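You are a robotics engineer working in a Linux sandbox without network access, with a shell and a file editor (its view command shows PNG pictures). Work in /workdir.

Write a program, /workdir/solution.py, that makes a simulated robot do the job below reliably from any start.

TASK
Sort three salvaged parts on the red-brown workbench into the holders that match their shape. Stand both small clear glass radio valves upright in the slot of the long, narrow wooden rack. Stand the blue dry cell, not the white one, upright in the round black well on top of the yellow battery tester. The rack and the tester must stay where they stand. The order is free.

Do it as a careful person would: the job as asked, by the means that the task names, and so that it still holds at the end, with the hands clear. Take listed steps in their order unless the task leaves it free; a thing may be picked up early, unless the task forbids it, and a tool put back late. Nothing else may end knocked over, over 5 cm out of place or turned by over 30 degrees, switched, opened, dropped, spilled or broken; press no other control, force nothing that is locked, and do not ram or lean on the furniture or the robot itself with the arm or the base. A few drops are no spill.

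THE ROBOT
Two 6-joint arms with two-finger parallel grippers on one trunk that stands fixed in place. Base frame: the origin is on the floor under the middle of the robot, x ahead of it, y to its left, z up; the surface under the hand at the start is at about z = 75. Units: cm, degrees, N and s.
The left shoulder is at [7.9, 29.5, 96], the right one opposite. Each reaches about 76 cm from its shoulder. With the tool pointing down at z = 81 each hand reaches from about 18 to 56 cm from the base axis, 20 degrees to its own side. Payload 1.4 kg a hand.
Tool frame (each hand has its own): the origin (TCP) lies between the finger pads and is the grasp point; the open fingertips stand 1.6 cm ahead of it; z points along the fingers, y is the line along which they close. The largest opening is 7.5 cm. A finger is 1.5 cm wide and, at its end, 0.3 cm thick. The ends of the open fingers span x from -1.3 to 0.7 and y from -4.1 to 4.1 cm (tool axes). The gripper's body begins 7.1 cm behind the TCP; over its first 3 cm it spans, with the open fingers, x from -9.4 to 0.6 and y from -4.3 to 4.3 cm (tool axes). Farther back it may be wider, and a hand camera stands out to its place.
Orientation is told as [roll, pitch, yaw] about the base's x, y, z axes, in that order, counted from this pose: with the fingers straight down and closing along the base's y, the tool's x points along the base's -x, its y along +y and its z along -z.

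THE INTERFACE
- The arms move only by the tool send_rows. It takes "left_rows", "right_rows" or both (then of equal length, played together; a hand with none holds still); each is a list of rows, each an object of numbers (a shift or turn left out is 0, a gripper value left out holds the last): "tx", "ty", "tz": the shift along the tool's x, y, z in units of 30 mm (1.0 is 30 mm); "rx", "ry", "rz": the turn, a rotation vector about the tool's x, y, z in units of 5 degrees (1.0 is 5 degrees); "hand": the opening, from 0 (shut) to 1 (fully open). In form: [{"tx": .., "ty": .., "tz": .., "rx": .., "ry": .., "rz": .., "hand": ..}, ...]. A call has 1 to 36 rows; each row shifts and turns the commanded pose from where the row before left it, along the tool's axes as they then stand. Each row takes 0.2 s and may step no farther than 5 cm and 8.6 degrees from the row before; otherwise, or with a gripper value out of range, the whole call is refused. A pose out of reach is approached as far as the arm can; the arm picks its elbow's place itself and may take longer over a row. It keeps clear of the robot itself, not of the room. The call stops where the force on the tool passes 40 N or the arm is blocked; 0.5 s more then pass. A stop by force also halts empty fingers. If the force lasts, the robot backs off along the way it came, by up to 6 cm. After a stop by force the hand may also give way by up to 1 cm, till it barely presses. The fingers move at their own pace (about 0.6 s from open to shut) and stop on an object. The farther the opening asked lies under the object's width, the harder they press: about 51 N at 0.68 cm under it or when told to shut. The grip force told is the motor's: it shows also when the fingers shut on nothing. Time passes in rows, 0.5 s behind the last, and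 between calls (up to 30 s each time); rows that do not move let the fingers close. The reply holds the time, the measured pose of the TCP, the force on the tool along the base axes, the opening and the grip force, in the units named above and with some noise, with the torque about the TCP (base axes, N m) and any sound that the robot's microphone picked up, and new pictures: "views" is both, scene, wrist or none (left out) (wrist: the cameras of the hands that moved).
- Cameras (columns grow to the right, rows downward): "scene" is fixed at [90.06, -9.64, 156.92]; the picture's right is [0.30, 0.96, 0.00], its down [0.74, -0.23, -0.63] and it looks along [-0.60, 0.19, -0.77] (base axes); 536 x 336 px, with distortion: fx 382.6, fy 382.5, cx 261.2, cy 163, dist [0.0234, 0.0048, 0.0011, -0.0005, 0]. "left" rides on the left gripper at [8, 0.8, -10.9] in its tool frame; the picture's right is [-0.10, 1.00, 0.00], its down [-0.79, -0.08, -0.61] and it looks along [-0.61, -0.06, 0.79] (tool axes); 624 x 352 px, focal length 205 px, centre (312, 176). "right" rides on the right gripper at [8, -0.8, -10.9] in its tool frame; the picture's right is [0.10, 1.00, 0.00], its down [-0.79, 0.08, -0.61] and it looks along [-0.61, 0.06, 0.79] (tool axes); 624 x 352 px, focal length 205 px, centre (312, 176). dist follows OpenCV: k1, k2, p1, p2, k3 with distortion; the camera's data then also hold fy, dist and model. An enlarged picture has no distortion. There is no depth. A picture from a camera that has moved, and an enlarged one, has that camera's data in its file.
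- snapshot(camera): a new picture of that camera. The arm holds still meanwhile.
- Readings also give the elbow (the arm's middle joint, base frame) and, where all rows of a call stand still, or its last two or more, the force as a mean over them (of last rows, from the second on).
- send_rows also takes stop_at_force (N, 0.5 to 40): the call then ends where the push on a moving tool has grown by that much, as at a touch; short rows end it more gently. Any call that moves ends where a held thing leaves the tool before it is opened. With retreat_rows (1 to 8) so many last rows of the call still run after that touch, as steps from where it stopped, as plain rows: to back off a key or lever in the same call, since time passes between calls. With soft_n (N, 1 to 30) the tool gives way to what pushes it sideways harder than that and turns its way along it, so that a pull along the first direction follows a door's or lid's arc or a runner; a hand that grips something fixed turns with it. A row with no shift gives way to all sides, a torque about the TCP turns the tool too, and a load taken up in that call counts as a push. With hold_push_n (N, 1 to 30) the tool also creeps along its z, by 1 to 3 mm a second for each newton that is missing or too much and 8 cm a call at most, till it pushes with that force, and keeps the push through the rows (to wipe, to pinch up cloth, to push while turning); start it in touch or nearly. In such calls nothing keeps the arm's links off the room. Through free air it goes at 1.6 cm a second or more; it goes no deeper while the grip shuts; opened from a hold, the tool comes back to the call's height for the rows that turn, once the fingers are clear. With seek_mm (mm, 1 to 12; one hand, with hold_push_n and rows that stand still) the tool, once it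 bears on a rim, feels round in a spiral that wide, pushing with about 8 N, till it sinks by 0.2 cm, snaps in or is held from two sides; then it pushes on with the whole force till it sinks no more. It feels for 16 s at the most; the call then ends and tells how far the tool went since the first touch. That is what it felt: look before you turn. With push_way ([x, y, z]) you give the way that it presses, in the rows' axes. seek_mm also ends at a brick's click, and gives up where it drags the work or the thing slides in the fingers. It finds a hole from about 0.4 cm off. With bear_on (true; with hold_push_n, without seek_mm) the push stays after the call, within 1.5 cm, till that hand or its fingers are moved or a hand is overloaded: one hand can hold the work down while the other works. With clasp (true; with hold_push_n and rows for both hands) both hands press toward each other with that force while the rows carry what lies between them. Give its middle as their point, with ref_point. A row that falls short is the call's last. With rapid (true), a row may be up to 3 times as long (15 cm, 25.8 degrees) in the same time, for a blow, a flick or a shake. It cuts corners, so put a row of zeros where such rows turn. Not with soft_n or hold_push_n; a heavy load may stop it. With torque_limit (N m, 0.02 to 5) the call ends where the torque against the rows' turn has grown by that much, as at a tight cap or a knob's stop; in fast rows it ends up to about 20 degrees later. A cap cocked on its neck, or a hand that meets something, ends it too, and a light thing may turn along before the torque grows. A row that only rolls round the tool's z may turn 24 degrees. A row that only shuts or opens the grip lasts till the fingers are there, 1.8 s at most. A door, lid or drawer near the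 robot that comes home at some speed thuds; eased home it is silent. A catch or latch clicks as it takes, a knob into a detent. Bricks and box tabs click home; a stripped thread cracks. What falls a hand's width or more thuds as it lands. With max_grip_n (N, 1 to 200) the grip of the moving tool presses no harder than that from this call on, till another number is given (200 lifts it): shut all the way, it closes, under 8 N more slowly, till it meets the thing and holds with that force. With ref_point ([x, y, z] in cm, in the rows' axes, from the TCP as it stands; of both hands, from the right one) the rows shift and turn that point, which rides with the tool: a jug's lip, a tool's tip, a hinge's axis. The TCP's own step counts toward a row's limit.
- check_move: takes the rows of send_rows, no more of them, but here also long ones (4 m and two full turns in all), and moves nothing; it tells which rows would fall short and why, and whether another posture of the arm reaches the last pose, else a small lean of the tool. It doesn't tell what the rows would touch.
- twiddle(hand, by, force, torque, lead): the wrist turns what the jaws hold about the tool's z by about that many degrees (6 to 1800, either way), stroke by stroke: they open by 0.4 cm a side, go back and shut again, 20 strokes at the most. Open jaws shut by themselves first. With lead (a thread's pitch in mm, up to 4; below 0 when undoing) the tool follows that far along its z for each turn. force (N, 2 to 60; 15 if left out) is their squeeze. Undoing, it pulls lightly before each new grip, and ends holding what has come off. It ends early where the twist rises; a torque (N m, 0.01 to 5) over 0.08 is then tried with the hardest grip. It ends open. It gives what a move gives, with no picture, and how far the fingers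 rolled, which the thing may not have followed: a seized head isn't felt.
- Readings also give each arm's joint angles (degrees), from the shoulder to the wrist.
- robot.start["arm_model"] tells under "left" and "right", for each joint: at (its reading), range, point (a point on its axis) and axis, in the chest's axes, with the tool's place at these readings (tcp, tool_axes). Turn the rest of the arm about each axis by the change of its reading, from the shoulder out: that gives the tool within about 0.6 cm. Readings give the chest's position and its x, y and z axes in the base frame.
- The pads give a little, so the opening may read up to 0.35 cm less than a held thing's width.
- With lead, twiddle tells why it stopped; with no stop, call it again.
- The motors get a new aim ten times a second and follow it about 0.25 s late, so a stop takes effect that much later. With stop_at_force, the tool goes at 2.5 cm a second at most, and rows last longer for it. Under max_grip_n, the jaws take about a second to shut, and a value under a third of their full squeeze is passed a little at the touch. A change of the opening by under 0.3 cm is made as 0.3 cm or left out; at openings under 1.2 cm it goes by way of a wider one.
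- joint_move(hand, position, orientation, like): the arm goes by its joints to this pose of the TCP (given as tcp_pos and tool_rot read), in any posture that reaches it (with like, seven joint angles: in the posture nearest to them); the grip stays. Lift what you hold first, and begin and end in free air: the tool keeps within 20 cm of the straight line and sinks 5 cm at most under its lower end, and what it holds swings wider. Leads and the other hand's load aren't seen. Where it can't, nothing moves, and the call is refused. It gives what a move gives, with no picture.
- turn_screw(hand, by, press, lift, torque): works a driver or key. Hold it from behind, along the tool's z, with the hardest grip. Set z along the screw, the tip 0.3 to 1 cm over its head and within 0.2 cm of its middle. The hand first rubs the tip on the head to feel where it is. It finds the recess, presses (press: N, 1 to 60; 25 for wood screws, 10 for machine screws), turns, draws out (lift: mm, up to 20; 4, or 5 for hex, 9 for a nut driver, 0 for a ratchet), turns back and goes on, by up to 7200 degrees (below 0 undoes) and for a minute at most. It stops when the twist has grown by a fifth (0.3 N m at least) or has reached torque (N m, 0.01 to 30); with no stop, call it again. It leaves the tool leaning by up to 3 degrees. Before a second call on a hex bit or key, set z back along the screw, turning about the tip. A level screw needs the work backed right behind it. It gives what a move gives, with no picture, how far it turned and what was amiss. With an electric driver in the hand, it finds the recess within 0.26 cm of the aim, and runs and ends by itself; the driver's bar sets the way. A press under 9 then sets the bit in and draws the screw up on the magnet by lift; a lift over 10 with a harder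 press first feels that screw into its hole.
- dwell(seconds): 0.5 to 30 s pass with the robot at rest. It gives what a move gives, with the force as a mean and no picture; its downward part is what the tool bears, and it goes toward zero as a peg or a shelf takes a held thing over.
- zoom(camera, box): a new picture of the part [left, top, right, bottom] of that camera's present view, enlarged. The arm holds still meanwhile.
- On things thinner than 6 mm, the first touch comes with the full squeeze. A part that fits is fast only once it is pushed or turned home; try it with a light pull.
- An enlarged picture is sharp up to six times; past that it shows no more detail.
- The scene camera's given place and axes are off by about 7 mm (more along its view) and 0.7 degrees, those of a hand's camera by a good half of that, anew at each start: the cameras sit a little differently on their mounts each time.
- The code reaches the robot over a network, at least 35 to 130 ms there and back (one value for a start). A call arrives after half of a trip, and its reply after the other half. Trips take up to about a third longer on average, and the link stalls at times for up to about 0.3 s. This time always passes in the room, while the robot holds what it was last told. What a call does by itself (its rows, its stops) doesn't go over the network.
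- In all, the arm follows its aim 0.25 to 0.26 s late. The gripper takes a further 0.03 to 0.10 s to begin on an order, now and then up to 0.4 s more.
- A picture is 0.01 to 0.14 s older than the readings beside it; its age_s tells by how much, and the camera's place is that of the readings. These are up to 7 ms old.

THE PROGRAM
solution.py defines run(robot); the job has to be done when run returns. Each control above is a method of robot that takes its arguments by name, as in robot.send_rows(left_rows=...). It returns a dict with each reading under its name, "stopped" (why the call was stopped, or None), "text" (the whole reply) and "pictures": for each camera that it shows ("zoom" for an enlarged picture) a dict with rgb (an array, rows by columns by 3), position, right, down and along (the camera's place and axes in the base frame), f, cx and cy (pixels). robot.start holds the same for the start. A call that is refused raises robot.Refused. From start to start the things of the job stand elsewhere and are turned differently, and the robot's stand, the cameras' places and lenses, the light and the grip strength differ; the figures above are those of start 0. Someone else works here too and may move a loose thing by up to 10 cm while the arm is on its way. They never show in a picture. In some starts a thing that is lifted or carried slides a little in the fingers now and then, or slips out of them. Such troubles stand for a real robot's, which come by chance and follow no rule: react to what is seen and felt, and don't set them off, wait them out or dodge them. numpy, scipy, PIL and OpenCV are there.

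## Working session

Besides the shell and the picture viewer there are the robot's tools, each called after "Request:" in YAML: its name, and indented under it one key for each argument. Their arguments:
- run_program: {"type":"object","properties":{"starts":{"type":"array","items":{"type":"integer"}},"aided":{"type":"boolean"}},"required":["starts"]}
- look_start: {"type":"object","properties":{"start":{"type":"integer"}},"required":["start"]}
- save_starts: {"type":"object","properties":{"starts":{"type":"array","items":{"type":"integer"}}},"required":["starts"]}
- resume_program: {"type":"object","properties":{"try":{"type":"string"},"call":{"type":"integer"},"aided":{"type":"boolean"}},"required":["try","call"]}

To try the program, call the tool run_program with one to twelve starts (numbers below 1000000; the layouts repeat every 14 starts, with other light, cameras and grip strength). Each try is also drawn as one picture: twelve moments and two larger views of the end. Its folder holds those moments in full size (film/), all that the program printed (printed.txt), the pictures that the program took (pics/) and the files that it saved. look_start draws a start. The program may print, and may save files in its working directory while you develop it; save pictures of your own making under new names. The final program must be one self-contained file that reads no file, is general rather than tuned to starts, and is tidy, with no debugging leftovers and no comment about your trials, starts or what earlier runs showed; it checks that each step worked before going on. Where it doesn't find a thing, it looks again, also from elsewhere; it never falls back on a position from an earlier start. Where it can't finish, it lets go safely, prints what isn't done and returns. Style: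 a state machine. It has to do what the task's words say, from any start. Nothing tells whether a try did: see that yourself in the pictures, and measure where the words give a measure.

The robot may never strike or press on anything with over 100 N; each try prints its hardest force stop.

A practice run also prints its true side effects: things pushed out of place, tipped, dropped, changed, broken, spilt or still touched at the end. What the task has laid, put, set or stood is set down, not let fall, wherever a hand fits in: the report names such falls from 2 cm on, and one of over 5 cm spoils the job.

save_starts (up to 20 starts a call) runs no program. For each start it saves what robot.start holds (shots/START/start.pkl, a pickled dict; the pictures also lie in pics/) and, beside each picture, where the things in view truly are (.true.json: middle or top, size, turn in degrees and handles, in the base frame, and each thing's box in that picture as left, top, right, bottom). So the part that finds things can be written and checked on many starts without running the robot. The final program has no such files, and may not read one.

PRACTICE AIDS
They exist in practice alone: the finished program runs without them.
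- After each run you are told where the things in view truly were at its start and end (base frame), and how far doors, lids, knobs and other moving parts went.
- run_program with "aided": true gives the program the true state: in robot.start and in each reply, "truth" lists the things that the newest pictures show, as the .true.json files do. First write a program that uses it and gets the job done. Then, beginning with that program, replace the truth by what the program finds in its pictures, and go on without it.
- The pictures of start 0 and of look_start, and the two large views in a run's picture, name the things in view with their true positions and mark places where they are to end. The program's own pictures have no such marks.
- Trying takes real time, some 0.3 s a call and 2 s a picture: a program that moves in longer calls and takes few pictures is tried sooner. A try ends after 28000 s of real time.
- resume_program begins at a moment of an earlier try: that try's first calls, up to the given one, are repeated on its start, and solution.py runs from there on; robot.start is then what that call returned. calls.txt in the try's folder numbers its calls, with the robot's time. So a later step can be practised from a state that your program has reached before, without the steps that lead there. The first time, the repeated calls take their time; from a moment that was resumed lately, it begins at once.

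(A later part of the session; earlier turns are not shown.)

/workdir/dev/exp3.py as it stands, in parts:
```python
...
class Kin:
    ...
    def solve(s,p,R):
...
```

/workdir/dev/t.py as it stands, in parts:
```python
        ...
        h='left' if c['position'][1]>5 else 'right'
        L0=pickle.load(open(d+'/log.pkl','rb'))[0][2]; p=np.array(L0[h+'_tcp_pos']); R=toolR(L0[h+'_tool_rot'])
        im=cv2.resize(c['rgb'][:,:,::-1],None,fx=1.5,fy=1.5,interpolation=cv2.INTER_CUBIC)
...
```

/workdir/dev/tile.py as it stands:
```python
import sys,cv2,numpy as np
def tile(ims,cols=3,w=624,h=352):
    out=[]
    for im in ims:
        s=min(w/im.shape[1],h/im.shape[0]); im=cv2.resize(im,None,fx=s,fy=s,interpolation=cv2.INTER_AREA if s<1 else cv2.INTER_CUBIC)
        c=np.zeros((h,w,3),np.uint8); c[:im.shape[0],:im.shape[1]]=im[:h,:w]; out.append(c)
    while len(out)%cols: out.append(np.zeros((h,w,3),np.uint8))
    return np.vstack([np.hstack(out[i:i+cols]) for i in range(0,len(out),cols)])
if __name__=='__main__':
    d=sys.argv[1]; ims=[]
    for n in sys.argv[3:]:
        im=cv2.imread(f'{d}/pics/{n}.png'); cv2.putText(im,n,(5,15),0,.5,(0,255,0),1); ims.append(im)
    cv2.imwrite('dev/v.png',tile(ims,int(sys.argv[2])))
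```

View /workdir/dev/m0.png

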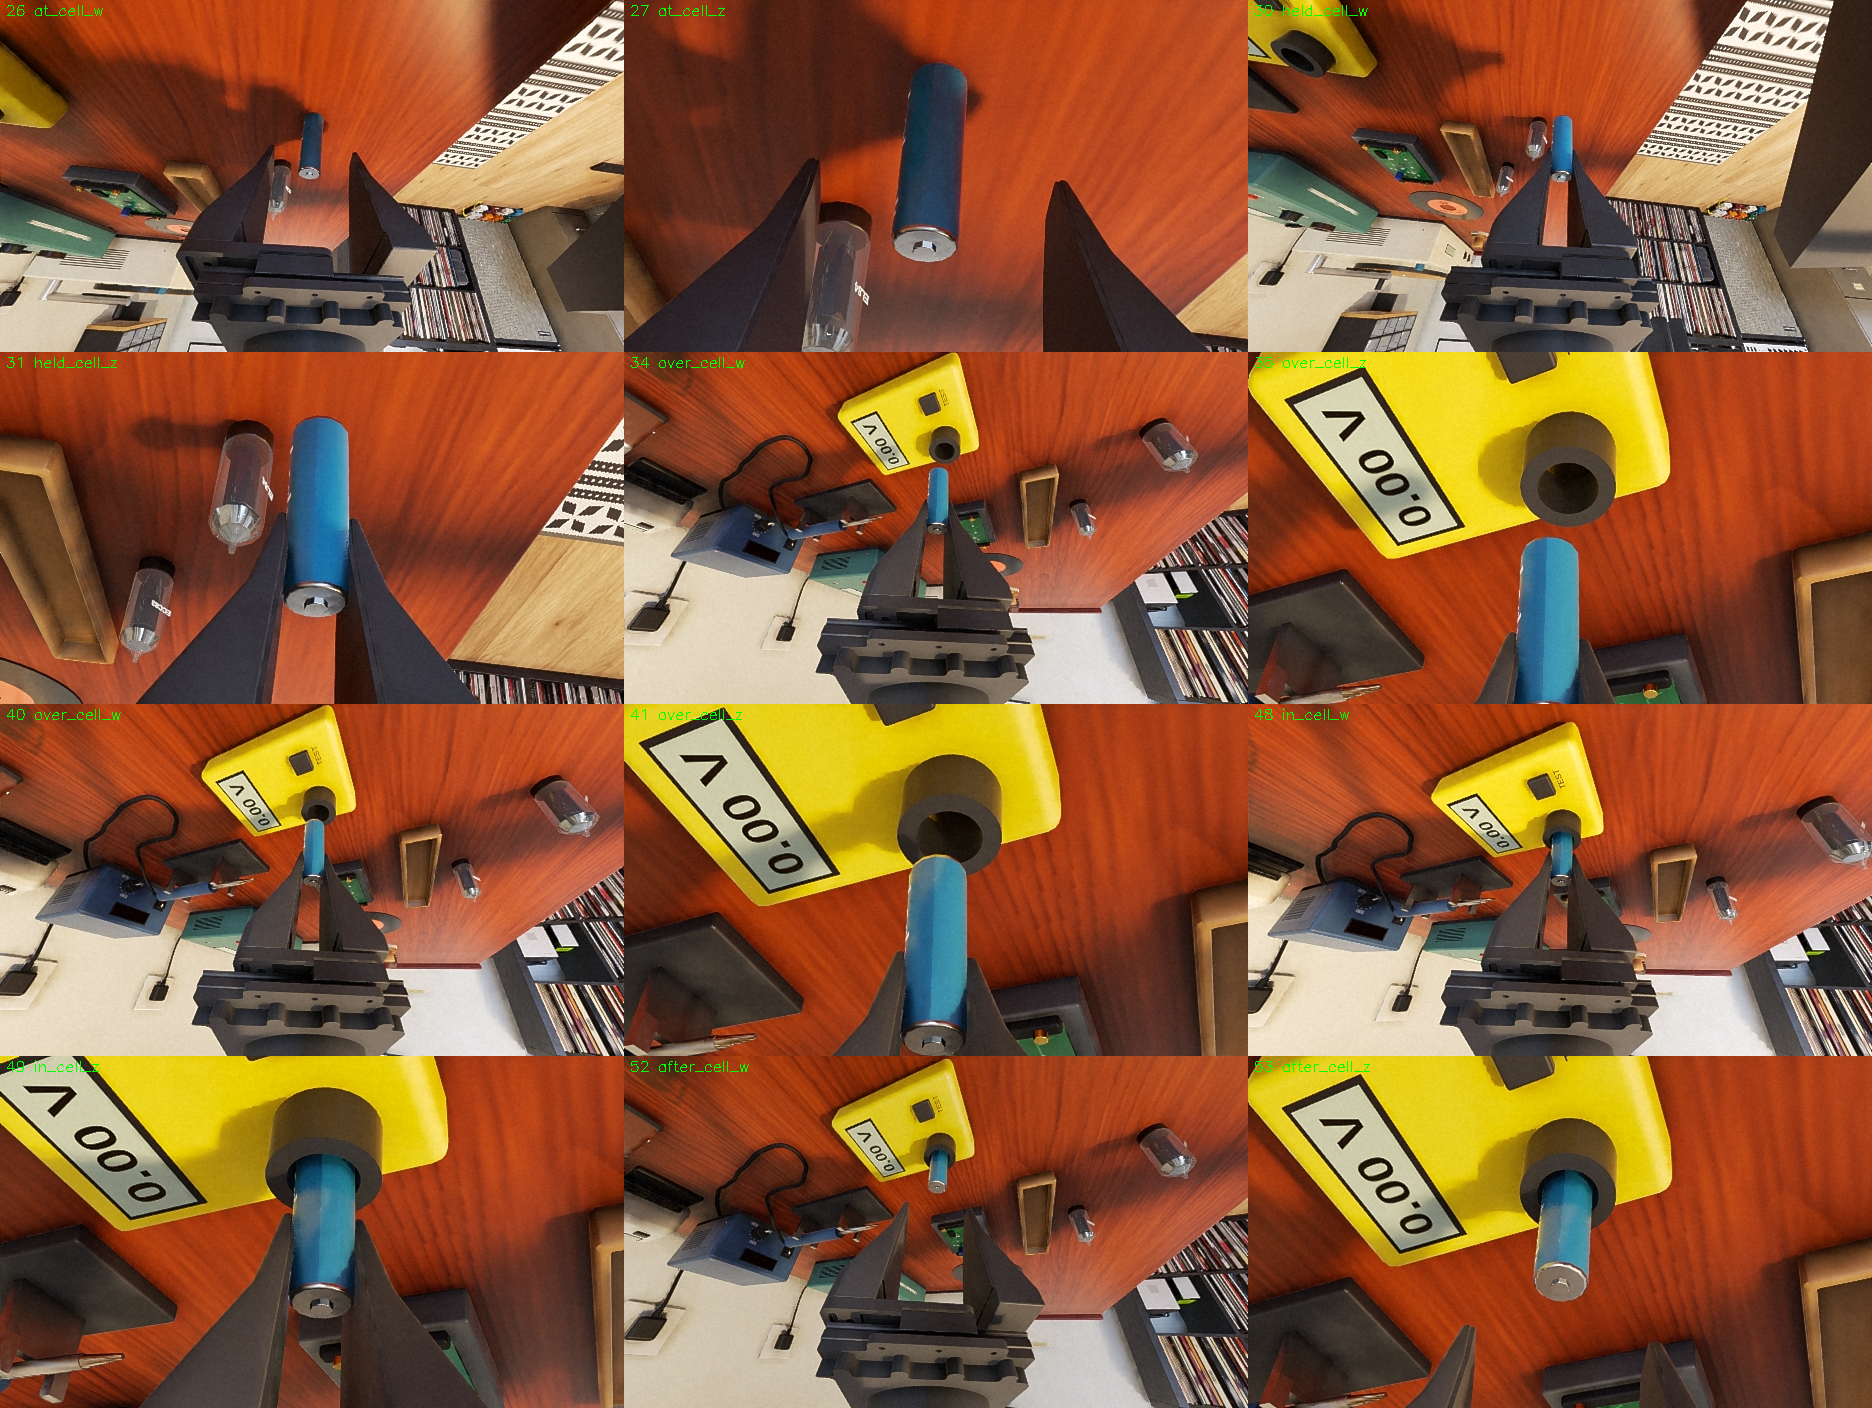

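View /workdir/dev/v.png

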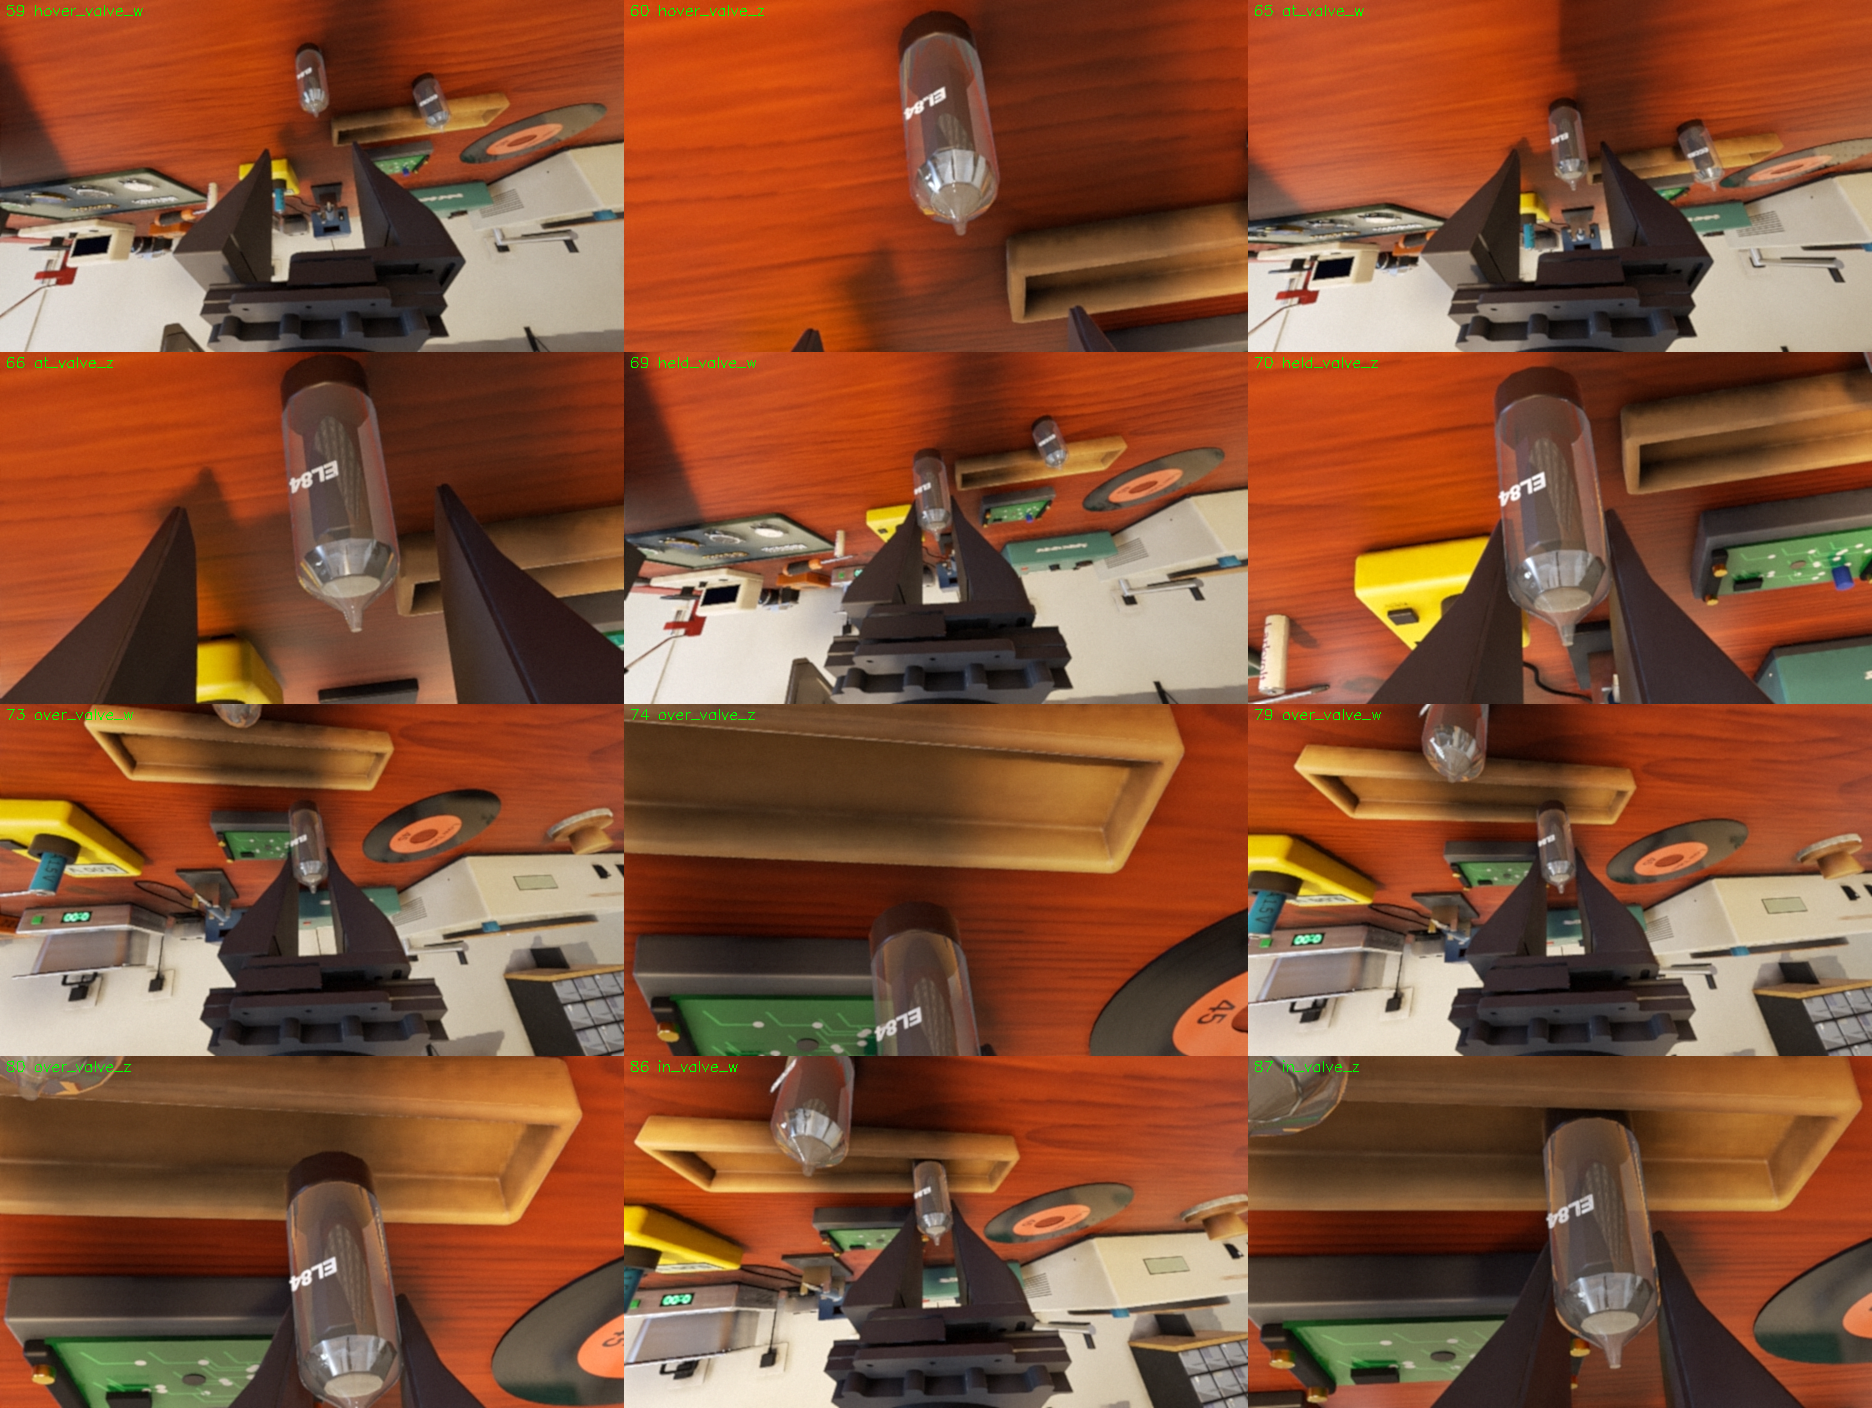

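```bash
cd /workdir; sed -n '/^def run/,$p' solution.py | head -80; python3 - <<'E'
import json,glob,pickle,numpy as np
st=pickle.load(open('shots/0/start.pkl','rb'))
print(st['arm_model']['left']['range'], st.keys()); print({k:v for k,v in st['pictures']['left'].items() if k!='rgb'})
seen={}
for s in range(14):
    for f in glob.glob(f'shots/{s}/pics/*.true.json'):
        for t in json.load(open(f))['things']:
            if 'foot_top_z' in t and t['foot_top_z'][1]>80.6 and t['foot_top_z'][0]>70:
                c=np.array(t['centre'][:2]); d=min(np.linalg.norm(c-[6,y]) for y in(30,-30))
                if d<85: seen.setdefault(t['name'],set()).add((s,round(c[0]),round(c[1])));seen[t['name']+' size']=(t['size'],t['foot_top_z'])
for k,v in seen.items(): print(k,sorted(v) if isinstance(v,set) else v)
print([ [('dist' in pickle.load(open(f'shots/{s}/start.pkl','rb'))['pictures'][c]) for c in('scene','left')]+[round(pickle.load(open(f'shots/{s}/start.pkl','rb'))['pictures']['left']['f'])] for s in range(8)])
E
```

```text
def run(robot):
    s=Rec(robot); h='left'
    v=[t for t in robot.start['truth'] if t['name']=='output valve'][0]; p=np.array(v['centre']); R=ori(np.degrees(np.arctan2(p[1]-30,p[0]-6)),36)
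    s.move(h,p+[0,0,9],R,still=8); s.move(h,p+[0,0,1.5],R,step=1); s.move(h,p+[0,0,1.5],R,hand=0,max_grip_n=15,views='wrist'); s.move(h,p+[0,0,10],R)
    def series(name,r):
        out=[]
        for i in range(25):
            u=[x for x in r['truth'] if x['name']=='output valve'][0]; out.append(u['centre']); r=s.call('check_move',left_rows=[{'tx':0.}])
        t0=s.last['time']; z0=s.pose(h)[0]; r=s.call('dwell',seconds=3); u=[x for x in r['truth'] if x['name']=='output valve'][0]
        print(name,'T',round(r['time']-t0-3.5,1),'read',np.round(z0-s.pose(h)[0],1),'z',' '.join(f'{a:.1f}' for a in (np.array(out)-u['centre'])[::2,2]),'final',np.round(u['centre']-s.pose(h)[0],1))
    far=np.array([63.5,8.6,88])
    for step in (2.5,1.2,.6):
        for t in (far,p+[0,0,10]):
            series(step,s.move(h,t,ori(np.degrees(np.arctan2(t[1]-30,t[0]-6)),36),step=step*1.0))
    R=ori(np.degrees(np.arctan2(far[1]-30,far[0]-6)),36); s.move(h,far,R,step=1,still=10)
    for d in ([0,0,-3],[0,0,0],[0,0,-1],[0,0,-2],[-1,.4,-2],[0,0,-2]):
        series(d,s.move(h,far+d,R,step=1))
    s.save()
[[-148.0, 173.0], [-88.0, 118.0], [0.0, 0.0], [2.0, 175.0], [-88.0, 88.0], [2.0, 178.0], [-118.0, 118.0]] dict_keys(['stopped', 'text', 'time', 'left_tcp_pos', 'left_tool_rot', 'left_force', 'left_ft_torque', 'left_grip_width', 'left_finger_force', 'left_joint angles', 'left_elbow', 'right_tcp_pos', 'right_tool_rot', 'right_force', 'right_ft_torque', 'right_grip_width', 'right_finger_force', 'right_joint angles', 'right_elbow', 'chest position', 'chest axes', 'pictures', 'arm_model'])
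{'position': array([ 24.4 ,  23.2 , 110.95]), 'right': array([ 0.0978,  0.9952, -0.0088]), 'down': array([ 0.7847, -0.0717,  0.6158]), 'along': array([ 0.6122, -0.0671, -0.7878]), 'f': 205.4, 'cx': 312.0, 'cy': 176.0, 'age_s': 0.029}
[[True, False, 205], [True, False, 205], [True, False, 205], [True, False, 205], [True, False, 205], [True, False, 205], [True, False, 205], [True, False, 205]]
```

```bash
mkdir -p /workdir/src && cd /workdir && cat > src/a_head.py <<'E'
"""Stand two radio valves in their rack and the blue dry cell in the tester's well.

Lengths are in cm and angles in degrees. Things are found by matching the outlines of
simple solid models to enlarged pictures. The arms are too soft to be placed by their
readings alone, so each grasp and each insertion is steered by what the hand camera sees.
"""
from dataclasses import dataclass, field
from enum import Enum, auto
from functools import cached_property
from itertools import product

import cv2
import numpy as np
from scipy.spatial.transform import Rotation

UP = np.array([0.0, 0.0, 1.0])
BENCH_Z = 75.0


def norm(v, **kwargs):
    return np.linalg.norm(v, axis=-1, **kwargs)


def unit(v):
    return v / np.maximum(norm(v, keepdims=True), 1e-9)


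def turn(vector):
    """The rotation matrix of a rotation vector."""
    return cv2.Rodrigues(np.radians(np.asarray(vector, float)))[0]


def turn_vector(matrix):
    return Rotation.from_matrix(matrix).as_rotvec(degrees=True)


def grid(*axes):
    return np.stack(np.meshgrid(*axes, indexing="ij"), -1).reshape(-1, len(axes)).astype(float)


def span(reach, step):
    count = int(round(reach / step))
    return np.arange(-count, count + 1) * step


@dataclass
class Pose:
    p: np.ndarray
    R: np.ndarray = field(default_factory=lambda: np.eye(3))

    def __call__(self, points):
        return np.asarray(points, float) @ self.R.T + self.p

    def __matmul__(self, other):
        return Pose(self(other.p), self.R @ other.R)

    def inverse(self):
        return Pose(-self.R.T @ self.p, self.R.T)

    def shifted(self, shift):
        return Pose(self.p + shift, self.R)

    @property
    def axis(self):
        return self.R[:, 2]
E
cat > src/b_shapes.py <<'E'


# ---------------------------------------------------------------- models of the things

class Shape:
    """A model whose outline, seen from `eye`, is rows of point, tangent and weight."""

    def outline(self, eye, spacing):
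        return np.vstack(list(self.strokes(eye, spacing)))

    @staticmethod
    def line(a, b, weight, spacing):
        a, b = np.array(a, float), np.array(b, float)
        count = max(1, round(norm(b - a) / spacing))
        t = (np.arange(count)[:, None] + 0.5) / count
        return np.c_[a + t * (b - a), np.tile(unit(b - a), (count, 1)), np.full(count, weight)]

    @staticmethod
    def arc(r, z, middle, half, weight, spacing):
        count = max(1, round(2 * half * r / spacing))
        a = middle + half * ((2 * np.arange(count) + 1) / count - 1)
        c, s, one = np.cos(a), np.sin(a), np.ones(count)
        return np.c_[r * c, r * s, z * one, -s, c, 0 * one, weight * one]


class Lathe(Shape):
    """Solids of revolution. A profile runs from foot to top; each of its rows holds a
    radius, a height, the weight of the rim there and that of the wall above the rim."""

    def __init__(self, *profiles):
        self.profiles = profiles

    def strokes(self, eye, spacing):
        distance, bearing = np.hypot(eye[0], eye[1]), np.arctan2(eye[1], eye[0])
        for profile in self.profiles:
            below = 0.0
            for (r, z, rim, wall), (r1, z1, *_) in zip(profile, profile[1:]):
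                cosine = (r + (r1 - r) * (eye[2] - z) / max(z1 - z, 1e-6)) / max(distance, 1e-6)
                half = np.arccos(np.clip(cosine, -1, 1))
                if rim and max(half, below) > 0:
                    yield self.arc(r, z, bearing, max(half, below), rim, spacing)
                if wall and 0 < half < np.pi:
                    for a in (bearing - half, bearing + half):
                        c, s = np.cos(a), np.sin(a)
                        yield self.line((r * c, r * s, z), (r1 * c, r1 * s, z1), wall, spacing)
                below = half


class Boxes(Shape):
    """Upright boxes: half length, half width, foot, top, and the weights of the foot's
    edges, the top's edges that face the eye and the top's edges that face away."""

    def __init__(self, *boxes):
        self.boxes = boxes

    def strokes(self, eye, spacing):
        for a, b, foot, top, w_foot, w_near, w_far in self.boxes:
            corners = np.array([(a, -b), (a, b), (-a, b), (-a, -b), (a, -b)])
            for c0, c1 in zip(corners, corners[1:]):
                middle, inset = (c0 + c1) / 2, 0.3 * unit(c1 - c0)
                facing = (eye[:2] - middle) @ middle > 0
                for z, weight in ((foot, w_foot * facing), (top, w_near if facing else w_far)):
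                    if weight:
                        yield self.line((*c0 + inset, z), (*c1 - inset, z), weight, spacing)


VALVE_SHAPE = Lathe(
    [(1.02, 0.0, 1.5, 1.5), (1.02, 0.8, 1.0, 0), (0, 0.8)],
    [(1.05, 0.9, 0, 0.7), (1.05, 4.4, 0, 0.5), (0.75, 4.85)],
    [(0.65, 1.5, 0, 0.5), (0.65, 3.8)],
    [(0.92, 4.3, 1.0, 0), (0.55, 4.8, 0.7, 0), (0, 4.8)])
CELL_SHAPE = Lathe([(0.71, 0.0, 1.5, 1.0), (0.71, 4.8, 1.0, 0), (0, 4.8)])
WELL_SHAPE = Lathe([(1.5, 0.0, 1.0, 1.0), (1.5, 1.6, 1.0, 0), (0.9, 1.6, 1.0, 0), (0, 1.6)])
RACK_SHAPE = Boxes((9.5, 2.0, 0.0, 1.8, 1.0, 0.3, 1.0), (8.9, 1.4, 0.5, 1.8, 0, 1.0, 0.3))
E
cat > src/c_view.py <<'E'


# ---------------------------------------------------------------- matching models to pictures

def sample(image, uv):
    uv = uv.astype(np.float32)
    return cv2.remap(image, uv[..., 0], uv[..., 1], cv2.INTER_LINEAR, borderMode=cv2.BORDER_REPLICATE)


@dataclass
class Match:
    pose: Pose
    score: float


class View:
    """One undistorted picture with the pose of its camera."""

    def __init__(self, picture):
        axes = np.array([picture[key] for key in ("right", "down", "along")], float).T
        self.camera = Pose(np.array(picture["position"], float), Rotation.from_matrix(axes).as_matrix())
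        self.f, self.centre = picture["f"], np.array([picture["cx"], picture["cy"]]) - 0.5
        self.rgb = picture["rgb"].astype(np.float32)
        self.size = np.array(self.rgb.shape[1::-1])
        self.hidden = np.zeros(self.rgb.shape[:2], np.uint8)

    def project(self, points):
        local = (points - self.camera.p) @ self.camera.R
        return self.centre + self.f * local[..., :2] / np.maximum(local[..., 2:], 1.0)

    def ray(self, uv):
        uv = (np.asarray(uv, float) - self.centre) / self.f
        return unit(np.concatenate([uv, np.ones_like(uv[..., :1])], -1) @ self.camera.R.T)

    def inside(self, uv, margin=2):
        return np.all((uv > margin) & (uv < self.size - 1 - margin), -1)

    def scale(self, point):
        """Pixels per cm at a point."""
        return self.f / max((point - self.camera.p) @ self.camera.axis, 1.0)

    def trace(self, shape, pose, spacing):
        """A model's outline as points in space, pixels, normals in the picture and weights."""
        rows = shape.outline(pose.inverse()(self.camera.p), spacing)
        points = pose(rows[:, :3])
        uv = self.project(points)
        along = self.project(points + 0.01 * rows[:, 3:6] @ pose.R.T) - uv
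        weight = rows[:, 6] * np.minimum(norm(along) / (0.01 * self.scale(pose.p)), 1.0)
        return points, uv, unit(along)[:, ::-1] * [1, -1], weight

    @cached_property
    def smooth(self):
        return cv2.GaussianBlur(self.rgb, (0, 0), 0.8)

    def edge_peaks(self, uv, normal, reach):
        """Along each normal: where the colour steps lie, and how clear they are (0 to 1)."""
        t = np.arange(-reach - 2, reach + 3)
        across = uv[:, None] + t[:, None] * normal[:, None]
        along = (normal[:, ::-1] * [1, -1])[:, None]
        left, middle, right = (sample(self.smooth, across + k * along) for k in (-1.5, 0, 1.5))
        profile = (left + middle + right) / 3
        step = norm(profile[:, 2:] - profile[:, :-2])
        before, here, after = step[:, :-2], step[:, 1:-1], step[:, 2:]
        offset = t[2:-2] + 0.5 * (before - after) / np.minimum(before - 2 * here + after, -1e-3)
        floor = 4 + 0.06 * profile[:, 2:-2].max(-1)
        sideways = norm(right - left)[:, 2:-2]
        clarity = here ** 2 / (here ** 2 + floor ** 2 + sideways ** 2)
        return offset, clarity * ((here > before) & (here >= after))

    def fit(self, shape, pose, shift_sd, tilt_sd, capture=0.15, spacing=0.15):
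        """Refine a pose till the model's outline lies on the picture's edges. The standard
        deviations (base axes) say how far the pose may stray from the given one."""
        stiffness = np.diag(np.r_[np.broadcast_to(shift_sd, 3), np.broadcast_to(tilt_sd, 3)] ** -2.0)
        scale, start, score = self.scale(pose.p), pose, 0.0
        noise = 0.5 + 0.012 * scale
        for width in np.geomspace(max(capture * scale, 1.3 * noise), 1.3 * noise, 5):
            points, uv, normal, weight = self.trace(shape, pose, spacing)
            total = weight.sum()
            weight = weight * self.inside(uv) * (sample(self.hidden, uv[None])[0] == 0)
            if weight.sum() < 0.25 * total:
                return Match(start, 0.0)
            offset, clarity = self.edge_peaks(uv, normal, int(3 * width) + 1)
            arms = points - pose.p
            moves = [np.broadcast_to(e, arms.shape) for e in np.eye(3)]
            moves += [np.cross(np.radians(e), arms) for e in np.eye(3)]
            slope = np.stack([np.sum((self.project(points + 0.01 * m) - uv) * normal, -1) for m in moves], -1) / 0.01
            strayed, change = np.r_[pose.p - start.p, turn_vector(pose.R @ start.R.T)], np.zeros(6)
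            for _ in range(4):
                pull = clarity * np.exp(-0.5 * ((offset - (slope @ change)[:, None]) / width) ** 2)
                best = np.arange(len(uv)), pull.argmax(1)
                w = weight * pull[best] * 25 / (total * noise ** 2)
                change = np.linalg.solve((slope.T * w) @ slope + stiffness,
                                         (slope.T * w) @ offset[best] - stiffness @ strayed)
            pose = Pose(pose.p + change[:3], turn(change[3:]) @ pose.R)
            score = weight @ pull[best] / max(weight.sum(), 0.6 * total)
        return Match(pose, float(score))

    def edge_field(self, blur):
        """Edge directions as (cos, sin) of the doubled angle, fading where edges are faint."""
        image = np.log(cv2.GaussianBlur(self.rgb, (0, 0), blur) + 30)
        gx, gy = (cv2.Sobel(image, cv2.CV_32F, *order) * (blur / 8) for order in ((1, 0), (0, 1)))
        xx, yy, xy = (gx * gx).sum(2), (gy * gy).sum(2), (gx * gy).sum(2)
        return np.dstack([xx - yy, 2 * xy]) / (xx + yy + 0.08 ** 2)[..., None]

    def sweep(self, edges, shape, pose, shifts, spacing):
        """How well the outline agrees with an edge field for each shift of the pose."""
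        points, _, normal, weight = self.trace(shape, pose, spacing)
        doubled = np.c_[normal[:, 0] ** 2 - normal[:, 1] ** 2, 2 * normal[:, 0] * normal[:, 1]]
        doubled = (doubled * weight[:, None] / weight.sum()).astype(np.float32).ravel()
        local = ((points - self.camera.p) @ self.camera.R).astype(np.float32)
        scores = []
        for chunk in np.array_split((shifts @ self.camera.R).astype(np.float32), len(shifts) // 8000 + 1):
            x, y, z = (chunk[:, k, None] + local[:, k] for k in range(3))
            z = np.float32(self.f) / np.maximum(z, 1)
            u, v = x * z + float(self.centre[0]), y * z + float(self.centre[1])
            scores.append(cv2.remap(edges, u, v, cv2.INTER_LINEAR).reshape(len(chunk), -1) @ doubled)
        return np.concatenate(scores)
E
cat > dev/lib.py <<'E'
import sys,pickle,glob,re,os,time
sys.path.insert(0,'/workdir/dev')
src=''.join(open(f).read() for f in sorted(glob.glob('/workdir/src/*.py')))
exec(compile(src,'core','exec'))
from tile import tile
np.set_printoptions(precision=2,suppress=True,linewidth=200)
OLD=sorted(glob.glob('/workdir/runs/003_*')+glob.glob('/workdir/runs/006_*'))
def load(run): return pickle.load(open(run+'/log.pkl','rb'))
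def foot(t):
    return np.array(t['centre'])-[0,0,(t['foot_top_z'][1]-t['foot_top_z'][0])/2]
def draw(view,items,k=1,text='',crop=None):
    im=cv2.resize(view.rgb[:,:,::-1].astype(np.uint8),None,fx=k,fy=k,interpolation=cv2.INTER_CUBIC)
    for j,(shape,pose) in enumerate(items):
        for u in view.trace(shape,pose,.12 if isinstance(shape,Lathe) else .4)[1]:
            cv2.circle(im,tuple(int(a) for a in ((u+.5)*k-.5)*8),8 if k>1 else 5,[(0,255,0),(255,0,255),(255,255,0),(255,255,255)][j%4],-1,cv2.LINE_AA,3)
    if crop is not None:
        u=view.project(crop[0])*k; w,h=crop[1:]; im=cv2.getRectSubPix(im,(w,h),tuple(float(a) for a in u))
    cv2.putText(im,text,(3,13),0,.45,(0,0,0),3);cv2.putText(im,text,(3,13),0,.45,(255,255,255),1); return im
def save(ims,cols,name='v'): cv2.imwrite(f'/workdir/dev/{name}.png',tile(ims,cols,ims[0].shape[1],ims[0].shape[0]))
E
cat > dev/t1.py <<'E'
from lib import *
kind=sys.argv[1]; shape=dict(cell=CELL_SHAPE,valve=VALVE_SHAPE)[kind]; ims=[]; out=[]
for run in OLD:
    L=load(run); truth=None
    for i,(tag,k,r) in enumerate(L):
        if tag in(f'hover_{kind}_z',f'at_{kind}_z'):
            v=View(r['pictures']['zoom']); rr=L[i-1][2]; h=k['camera']; tcp=np.array(rr[h+'_tcp_pos'])
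            c=[t for t in rr['truth'] if kind in t['name'] and 'size' in t and 'centre' in t and 'rack' not in t['name']]
            if not c: continue
            t=min(c,key=lambda t:norm(foot(t)[:2]-tcp[:2]))
            if t['tilt']>3: continue
            p=foot(t); t0=time.time(); E=v.edge_field(.08*v.scale(p)/1.5)
            d=unit(p+[0,0,2.5]-v.camera.p); a=unit(np.cross(d,UP)); b=np.cross(a,d)
            S=grid(span(3,.1),span(3,.1),span(3,.5))@np.array([a,b,d]); sc=v.sweep(E,shape,Pose(p),S,.35)
            m=v.fit(shape,Pose(p+S[sc.argmax()]),3,3); 
            out.append((run,i,m.pose.p,m.pose.R,m.score))
            ims.append(draw(v,[(shape,m.pose)],1,f'{run[-2:]} {i} {sc.max():.2f} {m.score:.2f} {np.degrees(np.arccos(m.pose.axis[2])):.1f}',(m.pose([0,0,2.6]),156,290)))
print(time.time()-t0,len(ims)); save(ims[:48],12); pickle.dump(out,open(f'dev/fit_{kind}.pkl','wb'))
E
python3 dev/t1.py valve
```

```text
Traceback (most recent call last):
  File "/workdir/dev/t1.py", line 7, in <module>
    v=View(r['pictures']['zoom']); rr=L[i-1][2]; h=k['camera']; tcp=np.array(rr[h+'_tcp_pos'])
                                                                             ~~^^^^^^^^^^^^^^
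KeyError: 'left_tcp_pos'
```

View /workdir/dev/v.png

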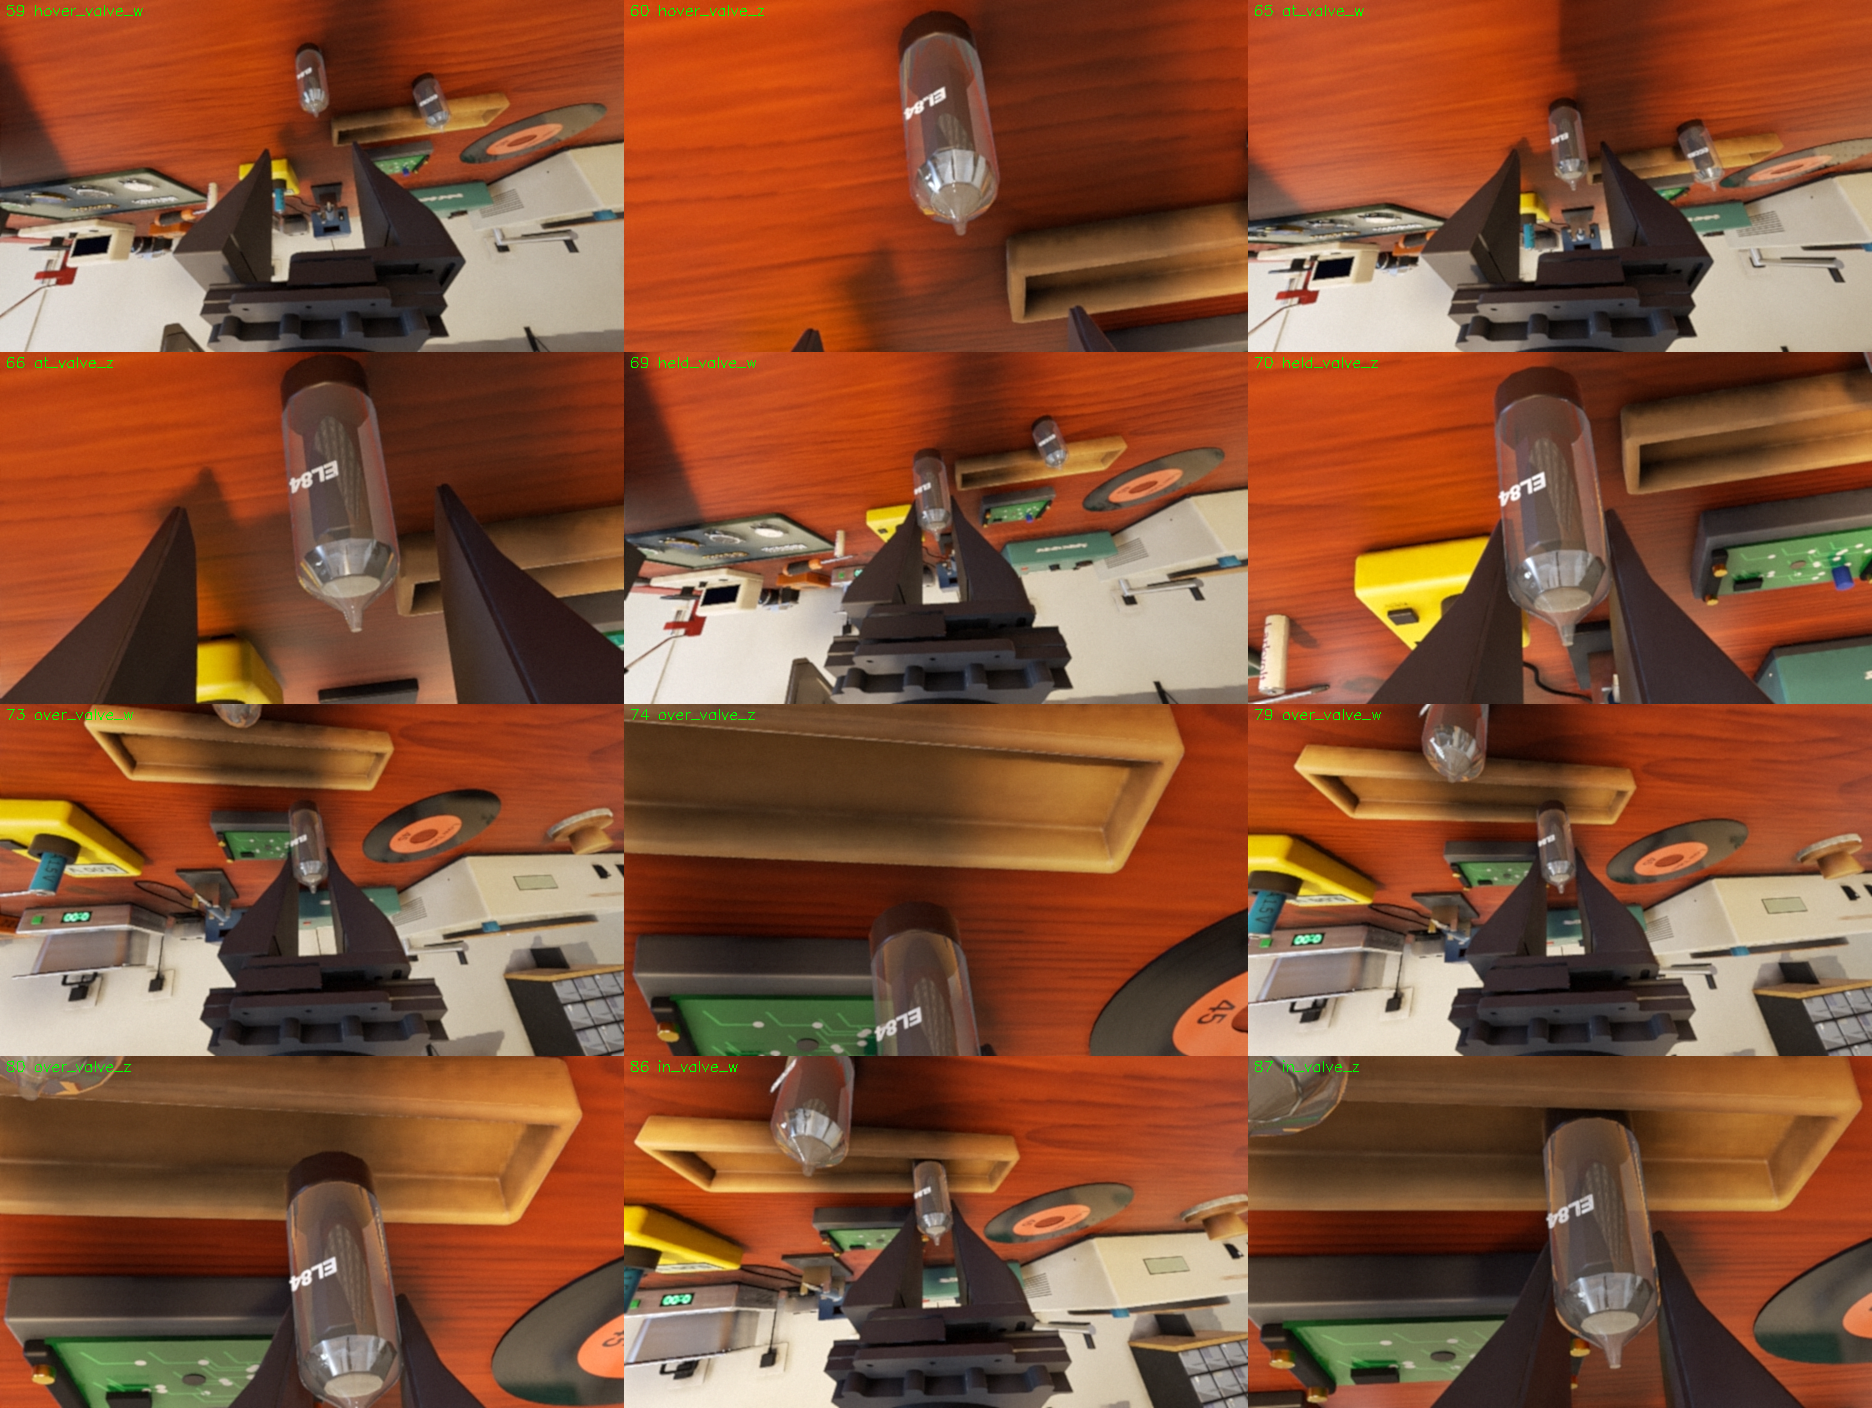

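```bash
cd /workdir && cat >> dev/lib.py <<'E'
def reading(L,i):
    while 'left_tcp_pos' not in L[i][2]: i-=1
    return L[i][2]
def toolR(rpy): return Rotation.from_euler('xyz',rpy,degrees=True).as_matrix()@np.diag([-1.,1,-1])
E
sed -i "s/tcp=np.array(rr\[h+'_tcp_pos'\])/tcp=np.array(reading(L,i)[h+'_tcp_pos'])/" dev/t1.py; python3 dev/t1.py valve
```

```text
0.06920099258422852 56
```

View /workdir/dev/v.png

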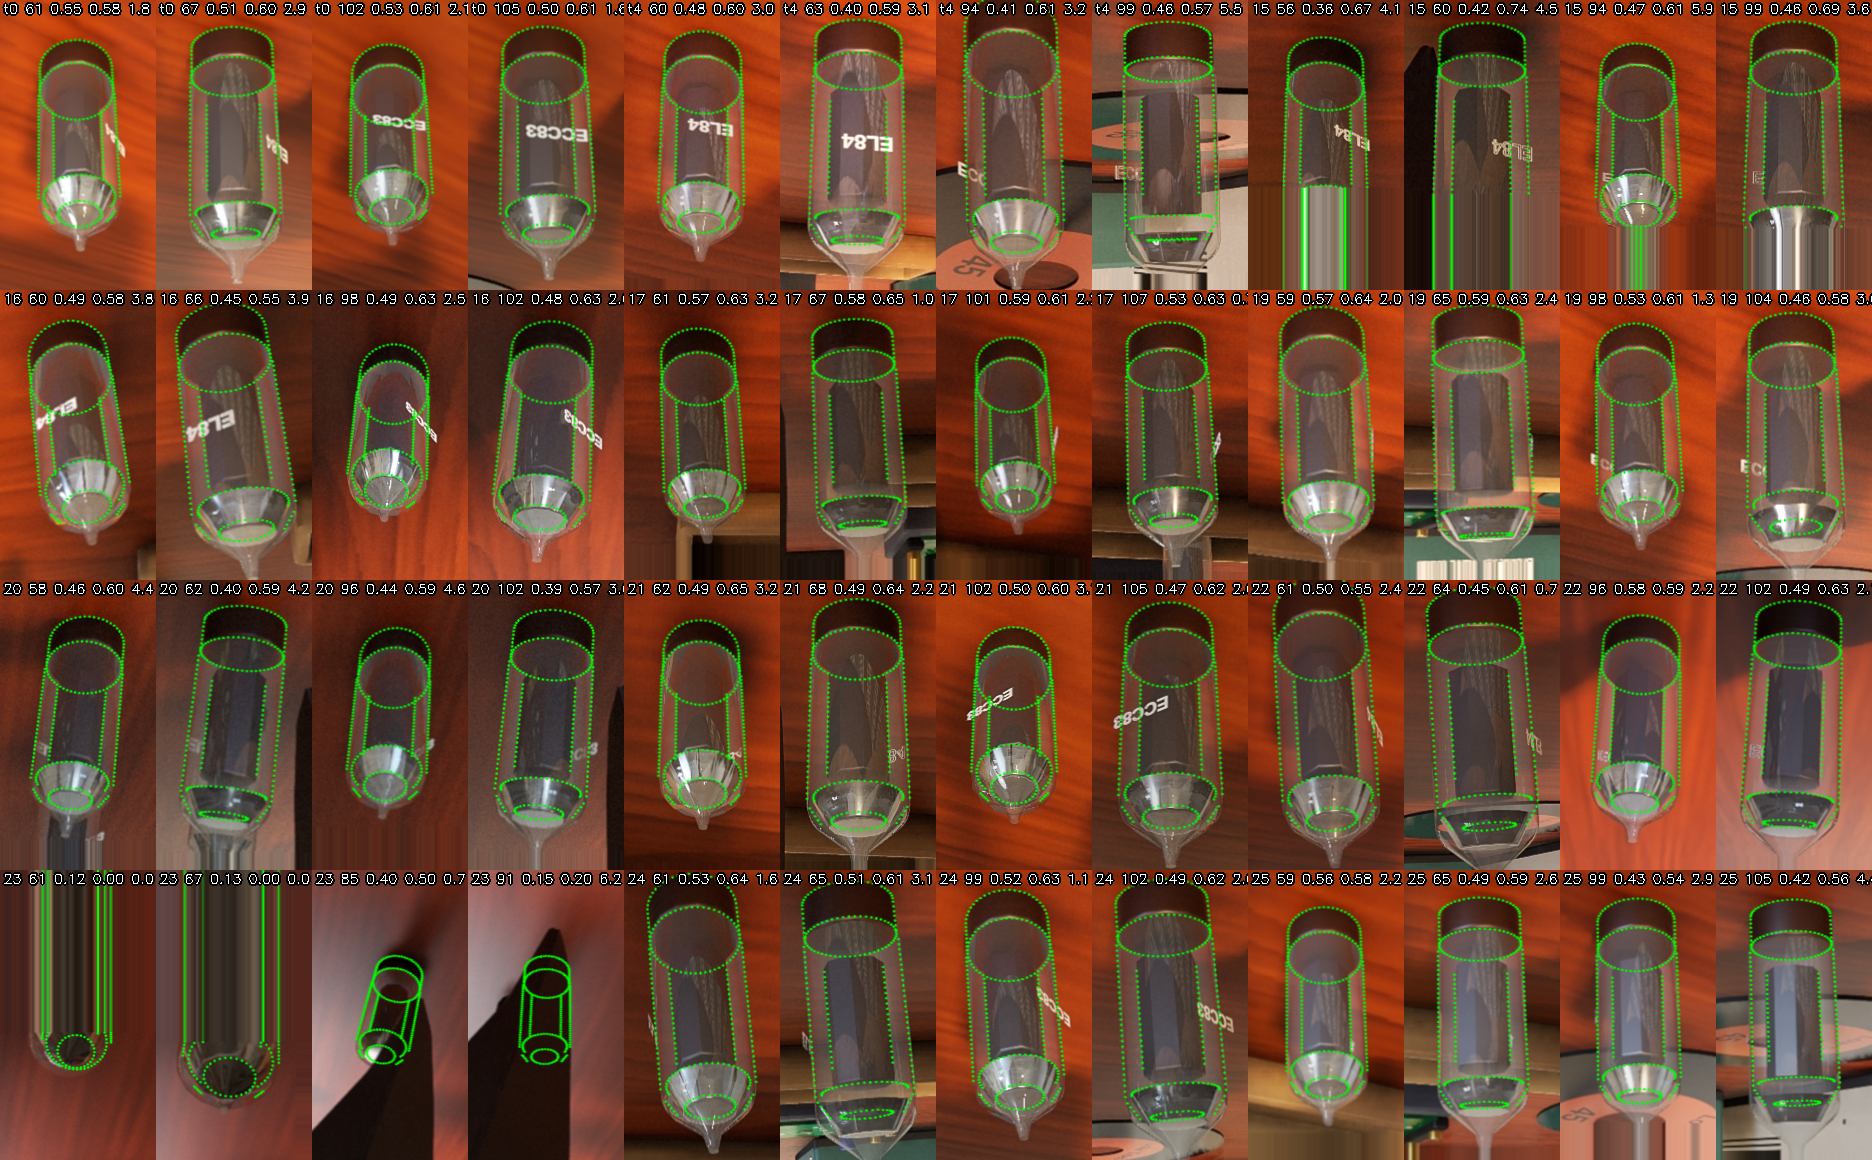

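```bash
cd /workdir && python3 dev/t1.py cell && cat > dev/t2.py <<'E'
from lib import *
ims=[]
for kind in('valve','cell'):
    F=pickle.load(open(f'dev/fit_{kind}.pkl','rb')); groups={0:[],1:[]}; cache={}
    for run,i,p,R,s in F:
        if s<.55: continue
        if run not in cache: cache={run:load(run)}
        v=View(cache[run][i][2]['pictures']['zoom']); pose=Pose(p,R); e=pose.inverse()(v.camera.p); el=np.degrees(np.arctan2(e[2]-2.5,norm(e[:2])))
        a=unit(np.cross(UP,e)); r,z=np.meshgrid(np.arange(-1.4,1.4,.01),np.arange(6,-.8,-.01)); 
        uv=v.project(pose(r[...,None]*a+z[...,None]*UP))
        if not v.inside(v.project(pose([0,0,5.3]))): continue
        A=sample(v.rgb,uv)
        f=unit(e*[1,1,0]); rad=1.0 if kind=='valve' else .71
        B=sample(v.rgb,v.project(pose(r[...,None]*a+z[...,None]*UP+np.sqrt(np.maximum(rad**2-r*r,0))[...,None]*f)))
        g=lambda A:np.sqrt(sum(norm(cv2.Sobel(cv2.GaussianBlur(A,(0,0),1),cv2.CV_32F,*o))**2 for o in((1,0),(0,1))))
        groups[int(el>33)].append((A,np.minimum(g(A),40),B))
    for k,G in groups.items():
        print(kind,k,len(G))
        if not G or (kind=='cell' and k==0): continue
        for j in ((0,1) if k==0 else (1,2)) if kind=='valve' else (0,2):
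            m=np.mean([x[j] for x in G],0); m=np.dstack([m*6]*3) if m.ndim==2 else m[:,:,::-1]*1.4; m=np.clip(m,0,255).astype(np.uint8).copy()
            for zz in np.arange(0,5.6,.5): cv2.line(m,(0,int(600-zz*100)),(15,int(600-zz*100)),(0,255,0)); cv2.putText(m,f'{zz}',(0,int(598-zz*100)),0,.35,(0,255,0))
            for rr in(-1,-.5,0,.5,1): cv2.line(m,(int(140+rr*100),0),(int(140+rr*100),15),(0,255,0))
            ims.append(m)
save(ims,len(ims))
E
python3 dev/t2.py
```

```text
0.04681110382080078 28
valve 0 25
valve 1 20
cell 0 2
cell 1 25
```

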